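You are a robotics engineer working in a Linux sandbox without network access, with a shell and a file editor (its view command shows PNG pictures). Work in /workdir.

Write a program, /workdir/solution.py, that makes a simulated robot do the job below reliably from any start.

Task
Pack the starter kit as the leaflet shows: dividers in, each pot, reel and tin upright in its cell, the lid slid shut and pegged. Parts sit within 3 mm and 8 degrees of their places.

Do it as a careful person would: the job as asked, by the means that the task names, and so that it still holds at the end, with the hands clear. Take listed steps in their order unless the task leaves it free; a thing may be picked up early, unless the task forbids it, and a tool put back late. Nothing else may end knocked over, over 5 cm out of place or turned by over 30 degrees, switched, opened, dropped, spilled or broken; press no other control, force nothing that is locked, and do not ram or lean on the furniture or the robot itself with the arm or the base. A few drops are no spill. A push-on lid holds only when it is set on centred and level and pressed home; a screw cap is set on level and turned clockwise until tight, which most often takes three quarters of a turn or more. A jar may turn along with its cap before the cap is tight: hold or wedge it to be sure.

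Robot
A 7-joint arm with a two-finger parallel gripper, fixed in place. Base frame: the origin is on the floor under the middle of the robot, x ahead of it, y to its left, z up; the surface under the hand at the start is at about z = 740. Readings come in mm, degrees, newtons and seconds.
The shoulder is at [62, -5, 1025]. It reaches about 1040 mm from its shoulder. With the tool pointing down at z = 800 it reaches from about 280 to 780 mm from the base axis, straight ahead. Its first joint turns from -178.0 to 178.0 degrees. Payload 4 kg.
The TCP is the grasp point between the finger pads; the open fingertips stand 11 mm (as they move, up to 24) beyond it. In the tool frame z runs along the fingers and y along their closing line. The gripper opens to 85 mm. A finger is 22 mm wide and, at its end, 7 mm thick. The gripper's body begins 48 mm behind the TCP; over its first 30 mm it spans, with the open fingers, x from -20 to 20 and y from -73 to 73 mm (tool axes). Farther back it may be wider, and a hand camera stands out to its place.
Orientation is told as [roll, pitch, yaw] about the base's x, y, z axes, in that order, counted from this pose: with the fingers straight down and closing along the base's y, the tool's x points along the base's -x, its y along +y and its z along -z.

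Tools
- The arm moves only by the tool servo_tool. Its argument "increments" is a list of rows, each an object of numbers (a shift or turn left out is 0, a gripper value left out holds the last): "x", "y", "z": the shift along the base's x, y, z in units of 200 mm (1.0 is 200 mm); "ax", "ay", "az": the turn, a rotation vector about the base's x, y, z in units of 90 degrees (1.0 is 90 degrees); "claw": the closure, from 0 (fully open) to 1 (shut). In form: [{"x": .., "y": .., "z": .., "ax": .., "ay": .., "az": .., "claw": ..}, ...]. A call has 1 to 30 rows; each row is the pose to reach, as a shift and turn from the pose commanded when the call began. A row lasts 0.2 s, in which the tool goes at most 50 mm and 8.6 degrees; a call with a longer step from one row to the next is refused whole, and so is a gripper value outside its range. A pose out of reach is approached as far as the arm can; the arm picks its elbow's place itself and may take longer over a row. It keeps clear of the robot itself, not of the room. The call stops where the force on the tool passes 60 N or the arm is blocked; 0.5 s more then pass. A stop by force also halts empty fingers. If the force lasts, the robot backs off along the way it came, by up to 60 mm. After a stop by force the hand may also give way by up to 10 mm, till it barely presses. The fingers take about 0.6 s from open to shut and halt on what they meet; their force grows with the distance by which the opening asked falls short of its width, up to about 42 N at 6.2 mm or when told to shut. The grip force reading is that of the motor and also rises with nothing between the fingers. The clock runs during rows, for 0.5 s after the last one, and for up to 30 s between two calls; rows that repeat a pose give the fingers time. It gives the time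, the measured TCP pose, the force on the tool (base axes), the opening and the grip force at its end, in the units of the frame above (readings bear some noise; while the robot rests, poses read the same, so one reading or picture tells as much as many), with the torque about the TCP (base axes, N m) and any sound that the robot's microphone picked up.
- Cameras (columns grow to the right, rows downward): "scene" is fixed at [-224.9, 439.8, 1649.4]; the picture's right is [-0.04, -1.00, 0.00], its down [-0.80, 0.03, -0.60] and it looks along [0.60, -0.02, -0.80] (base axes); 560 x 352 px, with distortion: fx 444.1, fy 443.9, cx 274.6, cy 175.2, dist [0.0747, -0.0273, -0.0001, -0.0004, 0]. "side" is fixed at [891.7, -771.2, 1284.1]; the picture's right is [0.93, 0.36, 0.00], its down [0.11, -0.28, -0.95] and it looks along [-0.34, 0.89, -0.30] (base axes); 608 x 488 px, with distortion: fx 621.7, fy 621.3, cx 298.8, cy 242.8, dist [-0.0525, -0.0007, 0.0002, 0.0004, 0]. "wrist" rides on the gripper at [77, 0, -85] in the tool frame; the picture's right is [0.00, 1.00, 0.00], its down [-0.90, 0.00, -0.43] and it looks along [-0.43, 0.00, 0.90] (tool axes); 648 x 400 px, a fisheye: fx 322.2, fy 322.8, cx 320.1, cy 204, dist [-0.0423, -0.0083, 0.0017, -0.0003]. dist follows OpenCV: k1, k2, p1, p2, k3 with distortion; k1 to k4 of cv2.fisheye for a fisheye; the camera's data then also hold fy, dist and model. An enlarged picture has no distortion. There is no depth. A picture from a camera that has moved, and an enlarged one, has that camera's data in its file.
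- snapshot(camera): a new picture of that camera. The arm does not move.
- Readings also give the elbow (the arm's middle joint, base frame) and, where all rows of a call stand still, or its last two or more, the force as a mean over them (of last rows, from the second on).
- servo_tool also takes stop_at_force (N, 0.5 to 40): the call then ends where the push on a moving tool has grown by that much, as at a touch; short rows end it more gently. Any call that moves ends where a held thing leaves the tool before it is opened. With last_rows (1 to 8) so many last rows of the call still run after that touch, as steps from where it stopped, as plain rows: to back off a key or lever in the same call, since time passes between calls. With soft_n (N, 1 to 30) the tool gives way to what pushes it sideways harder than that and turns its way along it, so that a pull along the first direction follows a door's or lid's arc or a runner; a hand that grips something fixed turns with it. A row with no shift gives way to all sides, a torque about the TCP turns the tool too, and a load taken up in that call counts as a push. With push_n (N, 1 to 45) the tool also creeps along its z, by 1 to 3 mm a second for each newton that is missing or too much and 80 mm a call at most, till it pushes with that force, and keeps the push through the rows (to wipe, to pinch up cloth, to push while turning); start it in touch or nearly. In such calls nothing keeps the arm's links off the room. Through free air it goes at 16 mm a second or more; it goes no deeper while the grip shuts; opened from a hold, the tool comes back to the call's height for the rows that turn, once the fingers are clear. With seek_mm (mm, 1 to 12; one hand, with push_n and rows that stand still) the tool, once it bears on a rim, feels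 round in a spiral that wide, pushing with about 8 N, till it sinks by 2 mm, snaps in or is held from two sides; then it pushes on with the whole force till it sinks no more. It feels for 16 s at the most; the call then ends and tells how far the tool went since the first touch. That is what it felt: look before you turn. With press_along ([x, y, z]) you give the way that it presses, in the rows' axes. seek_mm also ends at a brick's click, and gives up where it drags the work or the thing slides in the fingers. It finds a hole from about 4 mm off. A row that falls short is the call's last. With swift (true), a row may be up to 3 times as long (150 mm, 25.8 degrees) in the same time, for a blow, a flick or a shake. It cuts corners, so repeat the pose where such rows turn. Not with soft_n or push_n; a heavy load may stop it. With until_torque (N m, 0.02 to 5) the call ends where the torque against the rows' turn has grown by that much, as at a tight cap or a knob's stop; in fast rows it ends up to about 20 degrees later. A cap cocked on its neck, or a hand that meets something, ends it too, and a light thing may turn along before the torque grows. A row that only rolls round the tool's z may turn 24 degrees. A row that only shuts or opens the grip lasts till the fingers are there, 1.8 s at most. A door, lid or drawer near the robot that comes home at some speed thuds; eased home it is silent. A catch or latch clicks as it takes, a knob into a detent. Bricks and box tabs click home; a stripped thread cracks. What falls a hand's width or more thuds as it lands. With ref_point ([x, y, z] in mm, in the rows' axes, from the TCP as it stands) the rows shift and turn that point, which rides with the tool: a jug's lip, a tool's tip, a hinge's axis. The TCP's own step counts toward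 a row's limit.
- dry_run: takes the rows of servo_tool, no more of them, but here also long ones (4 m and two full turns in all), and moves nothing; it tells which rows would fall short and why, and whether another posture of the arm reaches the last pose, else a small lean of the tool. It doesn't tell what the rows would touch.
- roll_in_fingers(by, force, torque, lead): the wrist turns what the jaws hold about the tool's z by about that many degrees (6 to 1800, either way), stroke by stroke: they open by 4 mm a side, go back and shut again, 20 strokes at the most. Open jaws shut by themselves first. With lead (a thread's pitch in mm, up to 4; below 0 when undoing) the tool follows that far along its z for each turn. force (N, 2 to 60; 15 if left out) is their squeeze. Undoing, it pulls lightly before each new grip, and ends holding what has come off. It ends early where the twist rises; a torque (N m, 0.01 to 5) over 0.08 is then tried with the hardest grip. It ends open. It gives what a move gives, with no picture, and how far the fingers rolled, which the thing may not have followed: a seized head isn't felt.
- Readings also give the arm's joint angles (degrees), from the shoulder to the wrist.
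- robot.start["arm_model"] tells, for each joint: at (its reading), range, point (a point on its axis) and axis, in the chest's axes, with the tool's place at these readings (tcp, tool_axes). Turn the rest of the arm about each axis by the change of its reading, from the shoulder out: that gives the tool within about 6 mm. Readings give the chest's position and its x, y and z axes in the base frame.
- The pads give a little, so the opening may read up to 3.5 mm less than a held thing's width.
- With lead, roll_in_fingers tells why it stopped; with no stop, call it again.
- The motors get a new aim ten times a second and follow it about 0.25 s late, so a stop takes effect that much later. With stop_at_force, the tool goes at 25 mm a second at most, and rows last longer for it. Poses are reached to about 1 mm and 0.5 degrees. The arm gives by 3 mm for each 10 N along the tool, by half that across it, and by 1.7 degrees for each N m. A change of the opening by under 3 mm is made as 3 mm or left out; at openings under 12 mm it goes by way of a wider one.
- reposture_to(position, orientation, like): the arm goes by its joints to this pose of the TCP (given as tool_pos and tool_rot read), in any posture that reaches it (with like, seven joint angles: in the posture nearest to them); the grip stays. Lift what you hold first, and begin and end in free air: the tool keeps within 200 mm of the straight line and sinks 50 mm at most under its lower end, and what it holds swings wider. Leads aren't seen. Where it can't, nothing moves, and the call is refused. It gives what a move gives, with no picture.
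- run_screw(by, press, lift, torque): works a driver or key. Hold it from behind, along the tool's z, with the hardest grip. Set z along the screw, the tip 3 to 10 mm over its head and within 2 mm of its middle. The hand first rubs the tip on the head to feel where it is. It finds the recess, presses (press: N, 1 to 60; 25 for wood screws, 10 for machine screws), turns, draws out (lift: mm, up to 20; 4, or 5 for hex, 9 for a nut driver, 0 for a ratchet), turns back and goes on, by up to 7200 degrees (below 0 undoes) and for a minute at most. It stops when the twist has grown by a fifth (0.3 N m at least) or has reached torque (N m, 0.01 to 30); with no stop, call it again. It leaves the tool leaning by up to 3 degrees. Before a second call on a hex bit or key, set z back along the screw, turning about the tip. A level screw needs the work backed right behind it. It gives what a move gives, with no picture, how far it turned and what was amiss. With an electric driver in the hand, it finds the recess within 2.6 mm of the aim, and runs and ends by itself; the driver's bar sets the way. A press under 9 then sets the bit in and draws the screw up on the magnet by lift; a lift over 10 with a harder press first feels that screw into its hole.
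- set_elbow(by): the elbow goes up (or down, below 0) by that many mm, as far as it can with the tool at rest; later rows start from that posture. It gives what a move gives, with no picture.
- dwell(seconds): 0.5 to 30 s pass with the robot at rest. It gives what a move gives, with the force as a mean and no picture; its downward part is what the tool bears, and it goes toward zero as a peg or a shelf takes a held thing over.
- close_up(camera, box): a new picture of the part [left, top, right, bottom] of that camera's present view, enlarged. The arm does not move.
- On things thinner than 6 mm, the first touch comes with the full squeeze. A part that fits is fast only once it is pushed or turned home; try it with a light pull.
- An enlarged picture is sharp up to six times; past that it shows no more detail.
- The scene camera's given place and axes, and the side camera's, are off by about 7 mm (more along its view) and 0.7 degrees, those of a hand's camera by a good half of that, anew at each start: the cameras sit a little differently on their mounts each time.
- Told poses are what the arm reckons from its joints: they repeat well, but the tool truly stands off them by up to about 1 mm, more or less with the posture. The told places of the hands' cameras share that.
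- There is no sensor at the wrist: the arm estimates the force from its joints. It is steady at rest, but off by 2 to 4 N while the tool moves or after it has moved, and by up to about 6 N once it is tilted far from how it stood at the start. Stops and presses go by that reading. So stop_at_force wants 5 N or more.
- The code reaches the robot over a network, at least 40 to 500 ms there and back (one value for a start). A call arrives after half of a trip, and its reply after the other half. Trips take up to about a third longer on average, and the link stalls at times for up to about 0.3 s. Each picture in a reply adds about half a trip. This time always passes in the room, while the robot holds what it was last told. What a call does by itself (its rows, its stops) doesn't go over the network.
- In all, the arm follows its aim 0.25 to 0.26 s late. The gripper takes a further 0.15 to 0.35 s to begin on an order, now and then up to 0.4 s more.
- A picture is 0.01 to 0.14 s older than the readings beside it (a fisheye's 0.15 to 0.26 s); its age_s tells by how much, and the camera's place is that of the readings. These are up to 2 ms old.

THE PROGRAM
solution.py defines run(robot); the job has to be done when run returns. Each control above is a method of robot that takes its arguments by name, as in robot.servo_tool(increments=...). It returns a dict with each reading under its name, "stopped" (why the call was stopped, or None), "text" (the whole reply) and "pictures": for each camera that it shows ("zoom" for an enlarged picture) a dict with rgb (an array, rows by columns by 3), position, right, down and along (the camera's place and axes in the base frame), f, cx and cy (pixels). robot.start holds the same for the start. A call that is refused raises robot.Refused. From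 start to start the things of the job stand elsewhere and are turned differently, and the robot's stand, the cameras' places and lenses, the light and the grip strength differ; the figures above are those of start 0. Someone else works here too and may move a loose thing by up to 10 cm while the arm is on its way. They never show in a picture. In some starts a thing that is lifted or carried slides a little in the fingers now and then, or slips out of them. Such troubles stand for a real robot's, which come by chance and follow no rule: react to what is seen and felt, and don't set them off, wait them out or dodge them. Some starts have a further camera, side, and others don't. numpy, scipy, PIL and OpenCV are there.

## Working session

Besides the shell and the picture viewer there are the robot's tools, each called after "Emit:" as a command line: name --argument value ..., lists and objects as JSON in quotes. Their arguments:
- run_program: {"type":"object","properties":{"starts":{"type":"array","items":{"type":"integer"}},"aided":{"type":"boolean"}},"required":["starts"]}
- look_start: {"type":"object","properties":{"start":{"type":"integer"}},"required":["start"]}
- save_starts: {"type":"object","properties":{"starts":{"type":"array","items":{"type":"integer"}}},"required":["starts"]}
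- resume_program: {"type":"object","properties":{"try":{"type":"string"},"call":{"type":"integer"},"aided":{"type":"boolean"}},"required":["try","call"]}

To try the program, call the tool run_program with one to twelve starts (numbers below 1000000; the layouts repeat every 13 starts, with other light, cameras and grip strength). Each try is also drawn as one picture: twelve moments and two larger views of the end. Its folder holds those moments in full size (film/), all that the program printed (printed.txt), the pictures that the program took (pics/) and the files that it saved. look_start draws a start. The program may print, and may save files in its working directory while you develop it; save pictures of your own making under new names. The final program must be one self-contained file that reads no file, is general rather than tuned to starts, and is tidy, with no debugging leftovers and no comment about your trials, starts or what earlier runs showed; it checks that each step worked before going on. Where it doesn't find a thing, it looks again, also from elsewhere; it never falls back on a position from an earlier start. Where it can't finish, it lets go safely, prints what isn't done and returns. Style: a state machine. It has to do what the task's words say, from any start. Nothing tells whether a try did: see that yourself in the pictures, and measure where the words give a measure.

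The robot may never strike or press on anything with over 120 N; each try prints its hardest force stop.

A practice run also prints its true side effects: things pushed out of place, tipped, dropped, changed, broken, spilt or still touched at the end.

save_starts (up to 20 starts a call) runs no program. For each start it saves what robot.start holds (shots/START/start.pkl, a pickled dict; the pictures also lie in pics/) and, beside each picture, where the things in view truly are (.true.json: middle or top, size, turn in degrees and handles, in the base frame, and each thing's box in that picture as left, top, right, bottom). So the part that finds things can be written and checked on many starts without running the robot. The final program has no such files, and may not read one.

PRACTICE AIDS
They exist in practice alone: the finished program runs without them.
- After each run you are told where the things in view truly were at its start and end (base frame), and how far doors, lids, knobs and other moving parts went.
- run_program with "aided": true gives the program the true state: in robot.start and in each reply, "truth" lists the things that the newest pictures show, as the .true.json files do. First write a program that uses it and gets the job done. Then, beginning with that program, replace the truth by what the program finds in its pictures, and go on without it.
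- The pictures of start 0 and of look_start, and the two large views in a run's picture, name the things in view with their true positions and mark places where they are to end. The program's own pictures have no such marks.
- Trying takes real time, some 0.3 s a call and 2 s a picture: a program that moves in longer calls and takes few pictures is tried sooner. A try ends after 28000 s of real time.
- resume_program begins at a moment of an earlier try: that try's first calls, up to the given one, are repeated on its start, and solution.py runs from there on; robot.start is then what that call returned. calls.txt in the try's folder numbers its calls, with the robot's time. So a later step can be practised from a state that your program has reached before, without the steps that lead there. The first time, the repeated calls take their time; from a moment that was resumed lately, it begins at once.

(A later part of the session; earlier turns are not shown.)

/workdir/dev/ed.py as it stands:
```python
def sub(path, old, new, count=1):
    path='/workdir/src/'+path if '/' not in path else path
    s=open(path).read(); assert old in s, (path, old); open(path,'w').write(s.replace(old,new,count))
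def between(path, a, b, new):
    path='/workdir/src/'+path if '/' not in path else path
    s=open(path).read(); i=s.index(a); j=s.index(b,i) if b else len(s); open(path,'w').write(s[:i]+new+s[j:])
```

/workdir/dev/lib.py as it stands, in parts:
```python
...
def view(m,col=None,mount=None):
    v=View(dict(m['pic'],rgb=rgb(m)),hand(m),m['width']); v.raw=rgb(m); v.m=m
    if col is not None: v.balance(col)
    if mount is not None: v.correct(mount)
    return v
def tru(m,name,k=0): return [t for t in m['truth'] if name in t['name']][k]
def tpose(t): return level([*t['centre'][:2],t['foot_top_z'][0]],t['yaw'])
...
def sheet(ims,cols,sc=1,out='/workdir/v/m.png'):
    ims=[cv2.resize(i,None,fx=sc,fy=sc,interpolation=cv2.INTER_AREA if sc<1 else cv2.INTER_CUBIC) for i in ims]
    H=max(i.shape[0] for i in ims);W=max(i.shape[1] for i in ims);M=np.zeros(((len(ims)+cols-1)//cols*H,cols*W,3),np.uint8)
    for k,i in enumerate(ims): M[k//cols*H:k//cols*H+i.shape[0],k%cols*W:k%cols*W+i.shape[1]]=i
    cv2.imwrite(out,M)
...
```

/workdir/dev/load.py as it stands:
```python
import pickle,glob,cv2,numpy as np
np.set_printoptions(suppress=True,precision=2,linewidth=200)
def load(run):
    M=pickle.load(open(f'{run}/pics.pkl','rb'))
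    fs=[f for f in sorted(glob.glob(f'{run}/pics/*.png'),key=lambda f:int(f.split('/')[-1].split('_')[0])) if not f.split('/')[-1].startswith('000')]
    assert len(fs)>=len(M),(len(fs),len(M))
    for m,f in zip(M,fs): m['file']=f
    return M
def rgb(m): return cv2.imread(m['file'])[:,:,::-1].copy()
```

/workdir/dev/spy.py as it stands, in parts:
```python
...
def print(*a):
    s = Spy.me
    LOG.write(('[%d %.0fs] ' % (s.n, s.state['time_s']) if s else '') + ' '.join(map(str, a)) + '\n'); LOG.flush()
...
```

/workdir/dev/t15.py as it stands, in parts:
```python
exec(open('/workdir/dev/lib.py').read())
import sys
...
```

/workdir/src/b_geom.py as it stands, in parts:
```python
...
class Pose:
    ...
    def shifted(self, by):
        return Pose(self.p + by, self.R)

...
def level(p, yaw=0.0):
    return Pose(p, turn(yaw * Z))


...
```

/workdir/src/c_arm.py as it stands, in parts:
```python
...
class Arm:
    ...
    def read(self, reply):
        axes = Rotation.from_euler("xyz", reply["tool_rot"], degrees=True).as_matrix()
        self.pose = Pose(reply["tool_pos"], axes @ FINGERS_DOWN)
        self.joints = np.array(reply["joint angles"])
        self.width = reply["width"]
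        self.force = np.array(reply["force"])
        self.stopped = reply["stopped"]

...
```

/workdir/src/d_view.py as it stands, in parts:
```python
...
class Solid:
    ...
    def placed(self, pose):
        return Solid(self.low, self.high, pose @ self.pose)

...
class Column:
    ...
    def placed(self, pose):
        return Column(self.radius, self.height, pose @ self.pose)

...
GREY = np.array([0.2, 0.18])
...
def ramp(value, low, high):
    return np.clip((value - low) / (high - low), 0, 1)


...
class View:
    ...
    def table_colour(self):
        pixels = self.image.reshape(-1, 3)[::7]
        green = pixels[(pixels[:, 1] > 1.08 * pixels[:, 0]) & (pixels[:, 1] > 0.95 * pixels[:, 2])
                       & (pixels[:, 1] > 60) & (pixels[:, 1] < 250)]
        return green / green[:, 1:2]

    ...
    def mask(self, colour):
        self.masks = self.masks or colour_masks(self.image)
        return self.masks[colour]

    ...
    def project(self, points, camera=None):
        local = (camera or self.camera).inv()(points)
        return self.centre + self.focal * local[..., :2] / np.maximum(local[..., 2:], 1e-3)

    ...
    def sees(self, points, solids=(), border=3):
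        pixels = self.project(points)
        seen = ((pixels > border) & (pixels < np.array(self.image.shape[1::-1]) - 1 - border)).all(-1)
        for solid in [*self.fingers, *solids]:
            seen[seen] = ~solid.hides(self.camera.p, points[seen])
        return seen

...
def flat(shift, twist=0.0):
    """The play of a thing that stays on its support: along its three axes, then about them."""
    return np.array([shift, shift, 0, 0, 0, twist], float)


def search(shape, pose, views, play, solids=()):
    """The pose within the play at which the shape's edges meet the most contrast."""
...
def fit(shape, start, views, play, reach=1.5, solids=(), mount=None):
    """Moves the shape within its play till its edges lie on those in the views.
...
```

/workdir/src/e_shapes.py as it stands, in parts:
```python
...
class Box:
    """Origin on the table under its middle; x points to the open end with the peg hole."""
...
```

View /workdir/v/m.png

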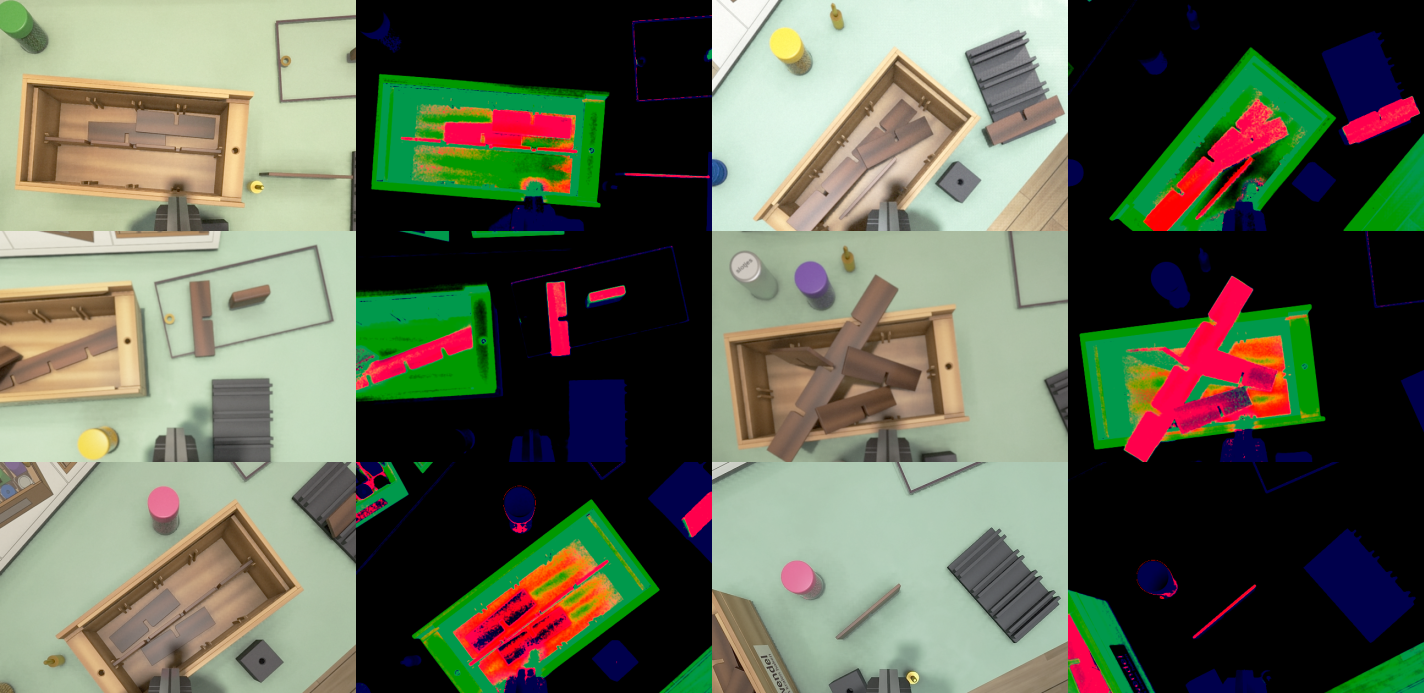

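Emit:
run_program --starts '[67,70,75]' --aided true

```text
start 67: the program ran to its end; ended at 491 s after 236 calls; force stops 0; side effects: none; picture: runs/021_start67/film.png
truly, at the start (base frame, mm): kit box middle [504.0, 472.0, 771.0], turned -52.0 degrees; long divider middle [711.0, 220.0, 759.0], turned -48.0 degrees; short divider middle [630.0, 148.0, 759.0], turned -48.0 degrees; short divider middle [657.0, 172.0, 759.0], turned -48.0 degrees; short divider middle [684.0, 196.0, 759.0], turned -48.0 degrees; red bead pot middle [446.0, 715.0, 760.0], turned 54.0 degrees; yellow bead pot middle [299.0, 469.0, 760.0], turned -113.0 degrees; green bead pot middle [512.0, 682.0, 760.0], turned 170.0 degrees; purple bead pot middle [369.0, 406.0, 760.0], turned 104.0 degrees; pink bead pot middle [206.0, 655.0, 760.0], turned -150.0 degrees; white thread reel middle [253.0, 577.0, 760.0], turned 140.0 degrees; blue thread reel middle [311.0, 758.0, 760.0], turned -70.0 degrees; clasp tin middle [314.0, 607.0, 759.0], turned 30.0 degrees; sliding lid middle [799.0, 337.0, 752.0], turned 137.0 degrees; locking peg middle [568.0, 328.0, 756.0], turned -136.0 degrees; peg block middle [481.0, 325.0, 751.0], turned -45.0 degrees
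truly, at the end (base frame, mm): kit box middle [506.0, 474.0, 771.0], turned -52.0 degrees; long divider middle [502.0, 479.0, 762.0], turned -52.0 degrees; short divider middle [502.0, 479.0, 762.0], turned 38.0 degrees; short divider middle [469.0, 521.0, 762.0], turned -142.0 degrees; short divider middle [535.0, 437.0, 762.0], turned 38.0 degrees; red bead pot middle [473.0, 560.0, 768.0], turned 75.0 degrees; yellow bead pot middle [506.0, 518.0, 768.0], turned -26.0 degrees; green bead pot middle [509.0, 668.0, 760.0], turned 173.0 degrees; purple bead pot middle [575.0, 431.0, 767.0], turned -141.0 degrees; pink bead pot middle [435.0, 529.0, 767.0], turned -142.0 degrees; white thread reel middle [379.0, 476.0, 759.0], turned 128.0 degrees; blue thread reel middle [500.0, 442.0, 767.0], turned 36.0 degrees; clasp tin middle [530.0, 400.0, 767.0], turned 56.0 degrees; sliding lid middle [799.0, 337.0, 752.0], turned 137.0 degrees; locking peg middle [568.0, 328.0, 756.0], turned -136.0 degrees

start 70: the program ran to its end; ended at 543 s after 245 calls; force stops 0; side effects: none; picture: runs/021_start70/film.png
truly, at the start (base frame, mm): kit box middle [463.0, 376.0, 771.0], turned -44.0 degrees; long divider middle [655.0, 149.0, 759.0], turned -27.0 degrees; short divider middle [606.0, 52.0, 759.0], turned -27.0 degrees; short divider middle [623.0, 84.0, 759.0], turned -27.0 degrees; short divider middle [639.0, 116.0, 759.0], turned -27.0 degrees; red bead pot middle [354.0, 317.0, 760.0], turned 62.0 degrees; yellow bead pot middle [93.0, 534.0, 760.0], turned -5.0 degrees; green bead pot middle [162.0, 573.0, 760.0], turned 152.0 degrees; purple bead pot middle [527.0, 487.0, 760.0], turned -47.0 degrees; pink bead pot middle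 [227.0, 445.0, 760.0], turned 23.0 degrees; white thread reel middle [248.0, 537.0, 760.0], turned 37.0 degrees; blue thread reel middle [397.0, 638.0, 760.0], turned -27.0 degrees; clasp tin middle [490.0, 556.0, 759.0], turned -12.0 degrees; sliding lid middle [799.0, 229.0, 752.0], turned -44.0 degrees; locking peg middle [583.0, 482.0, 756.0], turned -159.0 degrees; peg block middle [445.0, 219.0, 751.0], turned -45.0 degrees
truly, at the end (base frame, mm): kit box middle [465.0, 379.0, 771.0], turned -45.0 degrees; long divider middle [461.0, 384.0, 762.0], turned -45.0 degrees; short divider middle [461.0, 384.0, 762.0], turned 45.0 degrees; short divider middle [423.0, 422.0, 762.0], turned 45.0 degrees; short divider middle [499.0, 346.0, 762.0], turned 45.0 degrees; red bead pot middle [381.0, 416.0, 767.0], turned 43.0 degrees; yellow bead pot middle [305.0, 507.0, 760.0], turned -35.0 degrees; green bead pot middle [501.0, 384.0, 768.0], turned 98.0 degrees; purple bead pot middle [520.0, 483.0, 760.0], turned -57.0 degrees; pink bead pot middle [278.0, 445.0, 760.0], turned 10.0 degrees; white thread reel middle [421.0, 384.0, 768.0], turned 45.0 degrees; blue thread reel middle [460.0, 350.0, 767.0], turned -46.0 degrees; clasp tin middle [544.0, 348.0, 767.0], turned -135.0 degrees; sliding lid middle [799.0, 229.0, 752.0], turned -44.0 degrees; locking peg middle [583.0, 482.0, 756.0], turned -159.0 degrees; divider rack middle [631.0, 101.0, 746.0], turned -27.0 degrees

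start 75: the program ran to its end; ended at 453 s after 223 calls; force stops 0; side effects: none; picture: runs/021_start75/film.png
truly, at the start (base frame, mm): kit box middle [616.0, 183.0, 771.0], turned 113.0 degrees; long divider middle [728.0, -95.0, 759.0], turned -47.0 degrees; short divider middle [650.0, -169.0, 759.0], turned -47.0 degrees; short divider middle [676.0, -145.0, 759.0], turned -47.0 degrees; short divider middle [702.0, -120.0, 759.0], turned -47.0 degrees; red bead pot middle [420.0, 87.0, 760.0], turned -164.0 degrees; yellow bead pot middle [277.0, 359.0, 760.0], turned -117.0 degrees; green bead pot middle [388.0, 351.0, 760.0], turned -148.0 degrees; purple bead pot middle [473.0, 353.0, 760.0], turned 45.0 degrees; pink bead pot middle [360.0, 289.0, 760.0], turned -68.0 degrees; white thread reel middle [295.0, 231.0, 760.0], turned 101.0 degrees; blue thread reel middle [600.0, 547.0, 760.0], turned -28.0 degrees; clasp tin middle [546.0, 477.0, 759.0], turned 62.0 degrees; sliding lid middle [827.0, -40.0, 752.0], turned -40.0 degrees; locking peg middle [605.0, -24.0, 756.0], turned -147.0 degrees; peg block middle [516.0, 7.0, 751.0], turned -45.0 degrees
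truly, at the end (base frame, mm): kit box middle [619.0, 184.0, 771.0], turned 113.0 degrees; long divider middle [621.0, 178.0, 762.0], turned -67.0 degrees; short divider middle [600.0, 227.0, 762.0], turned 23.0 degrees; short divider middle [622.0, 178.0, 762.0], turned 23.0 degrees; short divider middle [643.0, 128.0, 762.0], turned 23.0 degrees; red bead pot middle [631.0, 95.0, 768.0], turned -146.0 degrees; yellow bead pot middle [587.0, 198.0, 768.0], turned -158.0 degrees; green bead pot middle [480.0, 311.0, 760.0], turned -123.0 degrees; purple bead pot middle [565.0, 241.0, 768.0], turned -21.0 degrees; pink bead pot middle [658.0, 159.0, 767.0], turned -71.0 degrees; white thread reel middle [295.0, 231.0, 760.0], turned 101.0 degrees; blue thread reel middle [639.0, 214.0, 768.0], turned -61.0 degrees; clasp tin middle [546.0, 477.0, 759.0], turned 62.0 degrees; sliding lid middle [827.0, -40.0, 752.0], turned -40.0 degrees; locking peg middle [605.0, -24.0, 756.0], turned -147.0 degrees
```

```bash
cd /workdir; grep -H "calib \[" runs/01[678]_*/log.txt runs/02*/log.txt | sed 's/runs.//; s/.log.txt:/ /' | cut -c1-150 | awk 'NR%1==0' | tail -24; grep -h -E "^\[.*(dropped|now|Trouble)" runs/021_*/log.txt | cut -c1-130 | grep -v dropped; python dev/t15.py runs/021_*; cat > dev/t17.py <<'EOF'
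exec(open('/workdir/dev/lib.py').read())
import sys
ims=[]
for r in sys.argv[1:]:
    M=load(r); D=[m for m in M if m['tag'].startswith('drop')]
    for m in D[::4]:
        v=view(m); ts=[t for t in m['truth'] if m['tag'].split()[1] in t['name']]
        c=np.array(ts[0]['centre']); p=v.project(c); s=int(40*v.focal/np.linalg.norm(v.camera.p-c))
        a=(255*(v.raw[:,:,::-1]/255.)**0.7).astype(np.uint8)
        im=cv2.resize(cv2.getRectSubPix(a,(2*s,2*s),(float(p[0]),float(p[1]))),(220,220),interpolation=cv2.INTER_CUBIC)
        cv2.putText(im,'%s %d'%(m['tag'][5:],ts[0]['tilt']),(2,14),0,.5,(0,255,255)); ims.append(im)
sheet(ims,6)
EOF
python dev/t17.py runs/021_*
```

```text
016_start43 [24 41s] calib [-1.9  1.2  3.8  0.  -0.5 -0.1] [0.88, 0.85, 0.94, 1.0, 0.79, 0.78] err [-0.9 -0.1  0. ] 0.3
016_start44 [27 42s] calib [-1.1 -1.3  3.2  0.1  0.3 -0.4] [0.96, 0.84, 0.56, 1.0, 0.92, 1.0] err [-0.2 -0.   0. ] -0.1
016_start45 [27 43s] calib [-0.8  3.3  1.3  0.1 -0.2 -0.1] [0.91, 1.0, 0.91, 0.87, 0.88, 0.75] err [-0.9 -0.8  0. ] 0.7
016_start46 [28 44s] calib [-2.5  1.9 -6.8 -0.2 -0.2 -0. ] [0.94, 0.83, 0.01, 0.04, 0.03, 0.06] err [-78.   17.7   0. ] -6.2
016_start47 [25 40s] calib [ 4.3  1.8  0.4  0.   0.2 -0. ] [0.98, 0.88, 0.98, 0.86, 0.86, 0.86] err [0.4 0.5 0. ] 0.4
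016_start48 [25 41s] calib [-0.8  5.  -2.2 -0.2 -0.   0. ] [0.97, 0.8, 0.9, 0.91, 0.96, 0.97] err [-0.  -0.4  0. ] 0.1
016_start49 [27 54s] calib [-1.4 -0.6  6.7  0.3 -0.2 -0. ] [0.97, 0.99, 0.88, 0.78, 0.99, 0.78] err [-0.  -0.2  0. ] -0.3
016_start50 [27 43s] calib [ 1.1  3.2  4.9 -0.4  0.3 -0.1] [0.9, 0.92, 0.79, 0.95, 0.88, 0.91] err [ 0.1 -0.5  0. ] -0.2
017_start52 [27 46s] calib [ 5.  -0.7  0.5  0.  -0.1 -0. ] [0.97, 0.83, 0.7, 0.86, 0.9, 0.63] err [0.8 0.4 0. ] 0.5
017_start53 [27 51s] calib [ 0.8 -1.5  9.5  0.3 -0.1 -0. ] [1.0, 0.97, 0.99, 0.98, 0.92, 0.98] err [-0.8  0.1  0. ] -0.4
018_start65 [29 49s] calib [ 0.2 -1.2 -1.1 -0.1 -0.1  0.2] [0.8, 0.87, 0.95, 0.78, 0.76, 0.64] err [-0.2  0.8  0. ] 0.4
018_start66 [27 60s] calib [ 5.   1.1 11.5 -0.  -0.  -0.2] [1.0, 0.88, 0.99, 0.99, 0.93, 0.93] err [ 0.4 -0.3  0. ] -0.5
018_start74 [27 45s] calib [-2.   3.2  5.2 -0.2 -0.4  0.1] [0.98, 0.87, 0.99, 0.92, 0.87, 0.65] err [0.1 0.  0. ] 0.2
018_start76 [28 47s] calib [-3.2 -0.3  0.3 -0.2 -0.1  0.2] [0.9, 0.78, 0.78, 0.97, 0.91, 0.82] err [-0.5  0.6  0. ] -0.1
018_start77 [29 58s] calib [-1.5  0.4 -2.4  0.1  0.2  0.2] [0.94, 0.97, 0.97, 0.99, 0.76, 0.97] err [-0.1  0.4  0. ] 0.4
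020_start67 [25 49s] calib [-2.1  3.   1.3 -0.1 -0.2 -0.1] [0.9, 0.69, 0.85, 0.74, 0.9, 0.96] err [-0.7 -0.4  0. ] 0.4
020_start68 [26 55s] calib [-2.5 -0.9 -5.4  0.   0.1 -0.5] [0.62, 0.67, 0.68, 0.9, 0.67, 0.91] err [ 4.6 -5.   0. ] 0.1
020_start69 [26 58s] calib [-1.5  3.2 -5.1 -0.   0.1 -0. ] [0.9, 0.8, 0.91, 0.96, 0.78, 0.94] err [ 0.5 -0.7  0. ] 0.3
020_start70 [28 59s] calib [-1.2  1.9  3.9 -0.2 -0.2 -0. ] [0.93, 0.82, 0.81, 0.98, 0.93, 1.0] err [-0.5  0.9  0. ] -0.2
020_start71 [27 54s] calib [ 2.  -3.5 -3.5  0.  -0.3  0.1] [0.89, 0.98, 0.82, 0.66, 0.97, 0.84] err [ 0.1 -0.3  0. ] 0.4
020_start73 [28 61s] calib [-2.3 -3.7  2.3 -0.2  0.1 -0.2] [1.0, 0.7, 0.99, 0.85, 0.92, 0.98] err [1.1 0.4 0. ] 0.5
021_start67 [25 48s] calib [-2.6  3.1  1.7 -0.1 -0.   0. ] [0.91, 0.84, 0.81, 0.95, 0.95, 0.96] err [-0.5 -0.4  0. ] 0.3
021_start70 [28 58s] calib [-1.2  1.7  3.9 -0.3 -0.2 -0. ] [0.95, 0.84, 0.84, 0.98, 0.9, 1.0] err [-0.5  0.9  0. ] -0.2
021_start75 [27 51s] calib [-2.7  0.9 -1.5 -0.2 -0.  -0.1] [0.97, 1.0, 0.96, 0.81, 1.0, 0.75] err [1.1 0.6 0. ] -0.3
[118 242s] now [([509.0, 668.0, 760.0], 173.0, 0, [740.0, 780.0])]
[138 283s] now [([398.0, 524.0, 823.0], 136.0, 0, [803.0, 843.0])]
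[158 326s] now [([435.0, 529.0, 767.0], -142.0, 90, [741.0, 792.0])]
[204 424s] now [([575.0, 431.0, 767.0], -141.0, 90, [740.0, 793.0])]
[225 473s] now [([500.0, 442.0, 767.0], 36.0, 90, [745.0, 788.0])]
[111 246s] now [([421.0, 384.0, 768.0], 45.0, 0, [748.0, 788.0])]
[144 320s] now [([544.0, 348.0, 767.0], -135.0, 90, [741.0, 792.0])]
[165 368s] now [([305.0, 507.0, 760.0], -35.0, 0, [740.0, 780.0])]
[171 381s]   stop: stopped in row 12: the held thing left the tool; the commanded pose is now the measured one
[171 381s] Trouble the pink pot slipped out of the fingers
[191 426s] now [([520.0, 483.0, 760.0], -57.0, 0, [740.0, 780.0])]
[212 474s] now [([460.0, 350.0, 767.0], -46.0, 90, [740.0, 793.0])]
[233 520s] now [([381.0, 416.0, 767.0], 43.0, 90, [741.0, 792.0])]
[109 218s] now [([480.0, 311.0, 760.0], -123.0, 0, [740.0, 780.0])]
[130 263s] now [([658.0, 159.0, 767.0], -71.0, 90, [748.0, 786.0])]
[151 306s] now [([631.0, 95.0, 768.0], -146.0, 0, [748.0, 788.0])]
[172 350s] now [([587.0, 199.0, 768.0], -160.0, 0, [748.0, 788.0])]
[174 357s] Trouble the clasp tin was not where it had been seen
[199 411s] now [([639.0, 214.0, 768.0], -61.0, 0, [748.0, 788.0])]
runs/021_start67 20 (648, 648, 3)
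runs/021_start70 24 (648, 648, 3)
runs/021_start75 20 (648, 648, 3)
```

View /workdir/v/m.png

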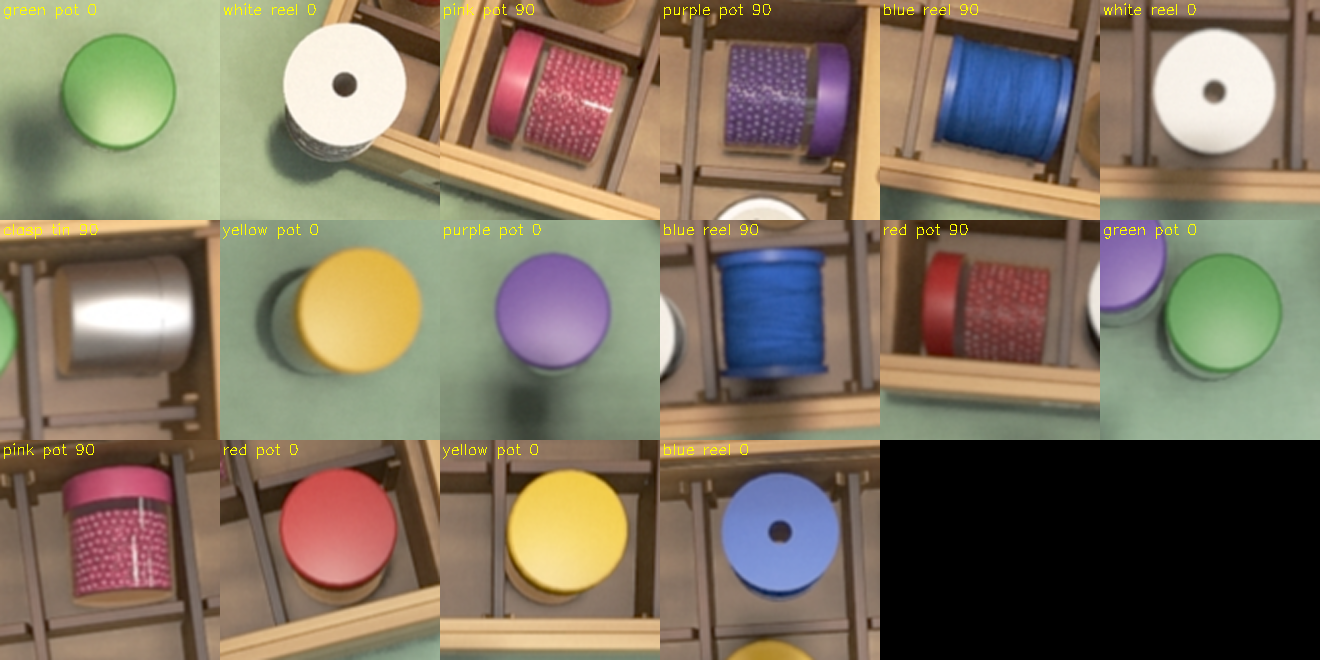

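```bash
cd /workdir; grep -E "found box" runs/020_start68/log.txt; cat > dev/t18.py <<'EOF'
exec(open('/workdir/dev/lib.py').read())
import sys
r=sys.argv[1]
M=load(r); col=np.median(np.vstack([view(m).table_colour() for m in M[:5]]),0)
C=M[5:11]; print([tru(m,'kit box')['centre'] for m in C],[tru(m,'kit box')['yaw'] for m in C])
P=tpose(tru(C[0],'kit box')); rng=np.random.default_rng(0)
for k in range(8):
    V=[view(m,col) for m in C]; mount=np.zeros(6)
    s=P.shifted(np.r_[rng.normal(0,4,2),0]) if k else P
    p,sh=fit(Box,s,V,flat(10,5),reach=14,mount=mount)
    print((s.p-P.p)[:2],'->',(p.p-P.p)[:2],mount,'%.2f'%sh,[round(fit(Box,p,[v],flat(0),reach=.5)[1],2) for v in V])
EOF
python dev/t18.py runs/020_start68
```

```text
[13 25s] found box [0.83, 0.32] 0.46 err [ 1.9 -5.2  0. ] -0.3
[[437.0, 300.0, 771.0], [437.0, 300.0, 771.0], [437.0, 300.0, 771.0], [437.0, 300.0, 771.0], [437.0, 300.0, 771.0], [437.0, 300.0, 771.0]] [135.0, 135.0, 135.0, 135.0, 135.0, 135.0]
[0. 0.] -> [ 0.12 -0.57] [-2.66 -0.82 -5.35  0.02  0.2  -0.45] 0.88 [0.89, 0.84, 0.72, 0.99, 0.82, 0.99]
[ 0.5  -0.53] -> [ 0.12 -0.57] [-2.66 -0.82 -5.35  0.02  0.2  -0.45] 0.88 [0.89, 0.84, 0.72, 0.99, 0.82, 0.99]
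[2.56 0.42] -> [ 0.12 -0.57] [-2.66 -0.82 -5.35  0.02  0.2  -0.45] 0.88 [0.89, 0.84, 0.72, 0.99, 0.82, 0.99]
[-2.14  1.45] -> [ 0.12 -0.57] [-2.66 -0.82 -5.35  0.02  0.2  -0.45] 0.88 [0.89, 0.84, 0.72, 0.99, 0.82, 0.99]
[5.22 3.79] -> [ 0.12 -0.57] [-2.66 -0.82 -5.35  0.02  0.2  -0.45] 0.88 [0.89, 0.84, 0.73, 0.99, 0.82, 0.99]
[-2.81 -5.06] -> [ 0.12 -0.57] [-2.66 -0.82 -5.35  0.02  0.2  -0.45] 0.88 [0.89, 0.84, 0.72, 0.99, 0.82, 0.99]
[-2.49  0.17] -> [ 0.12 -0.57] [-2.66 -0.82 -5.35  0.02  0.2  -0.45] 0.88 [0.89, 0.84, 0.72, 0.99, 0.82, 0.99]
[-9.3  -0.88] -> [ 0.11 -0.57] [-2.66 -0.82 -5.35  0.02  0.2  -0.46] 0.88 [0.89, 0.84, 0.72, 0.99, 0.82, 0.99]
```

```bash
cd /workdir; cat >> dev/lib.py <<'EOF'
import re
def mount_of(r):
    mt=np.zeros(6)
    for l in open(r+'/log.txt'):
        g=re.search(r'calib \[([^\]]*)\]',l)
        if g: mt=np.array(g.group(1).split(),float)
    return mt
def opened(r):
    M=load(r); col=np.median(np.vstack([view(m).table_colour() for m in M[:5]]),0); mt=mount_of(r)
    return M,lambda m:view(m,col,mt)
EOF
cat > dev/t19.py <<'EOF'
exec(open('/workdir/dev/lib.py').read())
import sys
for r in sys.argv[1:]:
    M,vw=opened(r); D=[m for m in M if m['tag'].startswith('drop')]
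    for m in D[::2]:
        v=vw(m); logs=np.log(cv2.GaussianBlur(v.image,(0,0),1)+6*np.exp([GREY[0],0,GREY[1]])); ch=logs[...,::2]-logs[...,1:2]-GREY
        light=logs[...,1]-np.median(logs[...,1][v.mask('table')>.9]); F=np.dstack([ch,light]); B=tpose(tru(m,'kit box'))
        for t in m['truth']:
            if 'divider' in t['name'] and 'rack' not in t['name'] and t['tilt']>85 and t['centre'][2]<754:
                P=level(t['centre'],t['yaw']); xs=np.arange(-45,46,6.)
                def S(ys,z):
                    p=P(np.array([(x,y,z) for x in xs for y in ys])); p=p[v.sees(p,[s.placed(B) for s in Box.solids])]
                    return np.median(F[tuple(v.project(p).round().astype(int).T[::-1])],0) if len(p)>5 else None
                a,b=S((-8,8),2),S((-18,18),-2)
                if a is not None and b is not None: print(r[-2:],m['n'],t['centre'][2],a,b,'d %.2f %.2f'%(a[1]+.55*a[0],b[1]+.55*b[0]))
EOF
python dev/t19.py runs/020_* | head -50
```

```text
67 76 750.0 [ 0.23 -0.11 -0.6 ] [ 0.28 -0.35 -0.65] d 0.02 -0.19
67 81 750.0 [ 0.24 -0.21 -1.98] [ 0.26 -0.33 -1.73] d -0.08 -0.18
67 96 750.0 [ 0.23 -0.11 -0.82] [ 0.3  -0.38 -0.93] d 0.01 -0.22
67 96 753.0 [ 0.19 -0.07 -0.79] [ 0.23 -0.23 -0.73] d 0.04 -0.10
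67 102 750.0 [ 0.2  -0.1  -0.96] [ 0.25 -0.31 -1.21] d 0.01 -0.18
67 102 753.0 [ 0.18 -0.11 -1.69] [ 0.22 -0.29 -1.65] d -0.00 -0.17
69 62 750.0 [ 0.27 -0.18 -0.52] [ 0.2  -0.36 -0.16] d -0.03 -0.25
69 67 750.0 [ 0.37 -0.24 -0.8 ] [ 0.27 -0.46 -0.28] d -0.03 -0.32
69 104 750.0 [ 0.4  -0.27 -0.88] [ 0.27 -0.48 -0.31] d -0.05 -0.33
69 104 746.0 [ 0.31 -0.19 -0.95] [-0.17 -0.18 -0.12] d -0.02 -0.27
69 110 750.0 [ 0.34 -0.22 -0.7 ] [ 0.22 -0.42 -0.19] d -0.04 -0.30
69 110 746.0 [ 0.26 -0.18 -1.06] [-0.14 -0.17 -0.26] d -0.04 -0.25
71 56 752.0 [ 0.32 -0.17 -1.05] [ 0.05 -0.15 -1.56] d 0.01 -0.12
71 63 752.0 [ 0.32 -0.18 -1.32] [ 0.15 -0.13 -1.61] d -0.01 -0.05
71 79 750.0 [ 0.16 -0.02 -0.62] [ 0.25 -0.18 -0.52] d 0.07 -0.04
71 79 752.0 [ 0.37 -0.23 -1.11] [ 0.24 -0.11 -1.18] d -0.03 0.02
71 85 750.0 [ 0.27 -0.16 -2.09] [ 0.32 -0.37 -1.9 ] d -0.01 -0.20
71 85 752.0 [ 0.02 -0.05 -1.69] [ 0.02 -0.06 -1.67] d -0.04 -0.05
71 102 750.0 [ 0.17 -0.02 -0.65] [ 0.26 -0.18 -0.8 ] d 0.07 -0.04
71 102 752.0 [ 0.38 -0.24 -1.06] [ 0.02  0.06 -1.15] d -0.04 0.08
71 102 750.0 [ 0.14 -0.01 -0.69] [ 0.26 -0.16 -0.44] d 0.06 -0.02
71 108 750.0 [ 0.23 -0.16 -2.09] [ 0.29 -0.29 -1.82] d -0.03 -0.13
71 108 752.0 [ 0.02 -0.08 -1.74] [ 0.02 -0.06 -1.69] d -0.07 -0.05
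71 108 750.0 [ 0.21 -0.1  -1.83] [ 0.27 -0.24 -1.8 ] d 0.02 -0.10
```

```bash
cd /workdir; python - <<'EOF'
exec(open('/workdir/dev/ed.py').read())
between('d_view.py','    bearing = np.degrees','    masks["line"]','''    red, blue = chroma[..., 0], chroma[..., 1]
    brown = (ramp(blue + 0.55 * red, -0.2, 0.05) * ramp(blue + 0.1 * red, 0.1, 0.04) * ramp(red, 0.06, 0.13)
             * ramp(red, 0.75, 0.6) * ramp(light, 0.1, -0.2)).astype(np.float32)
    brown -= cv2.morphologyEx(cv2.blur(brown, (9, 9)), cv2.MORPH_OPEN, np.ones((75, 75)))
    masks["brown"] = ramp(brown, 0.15, 0.4)
''')
EOF
python dev/t16.py runs/020_*
```

```text
(no output)
```

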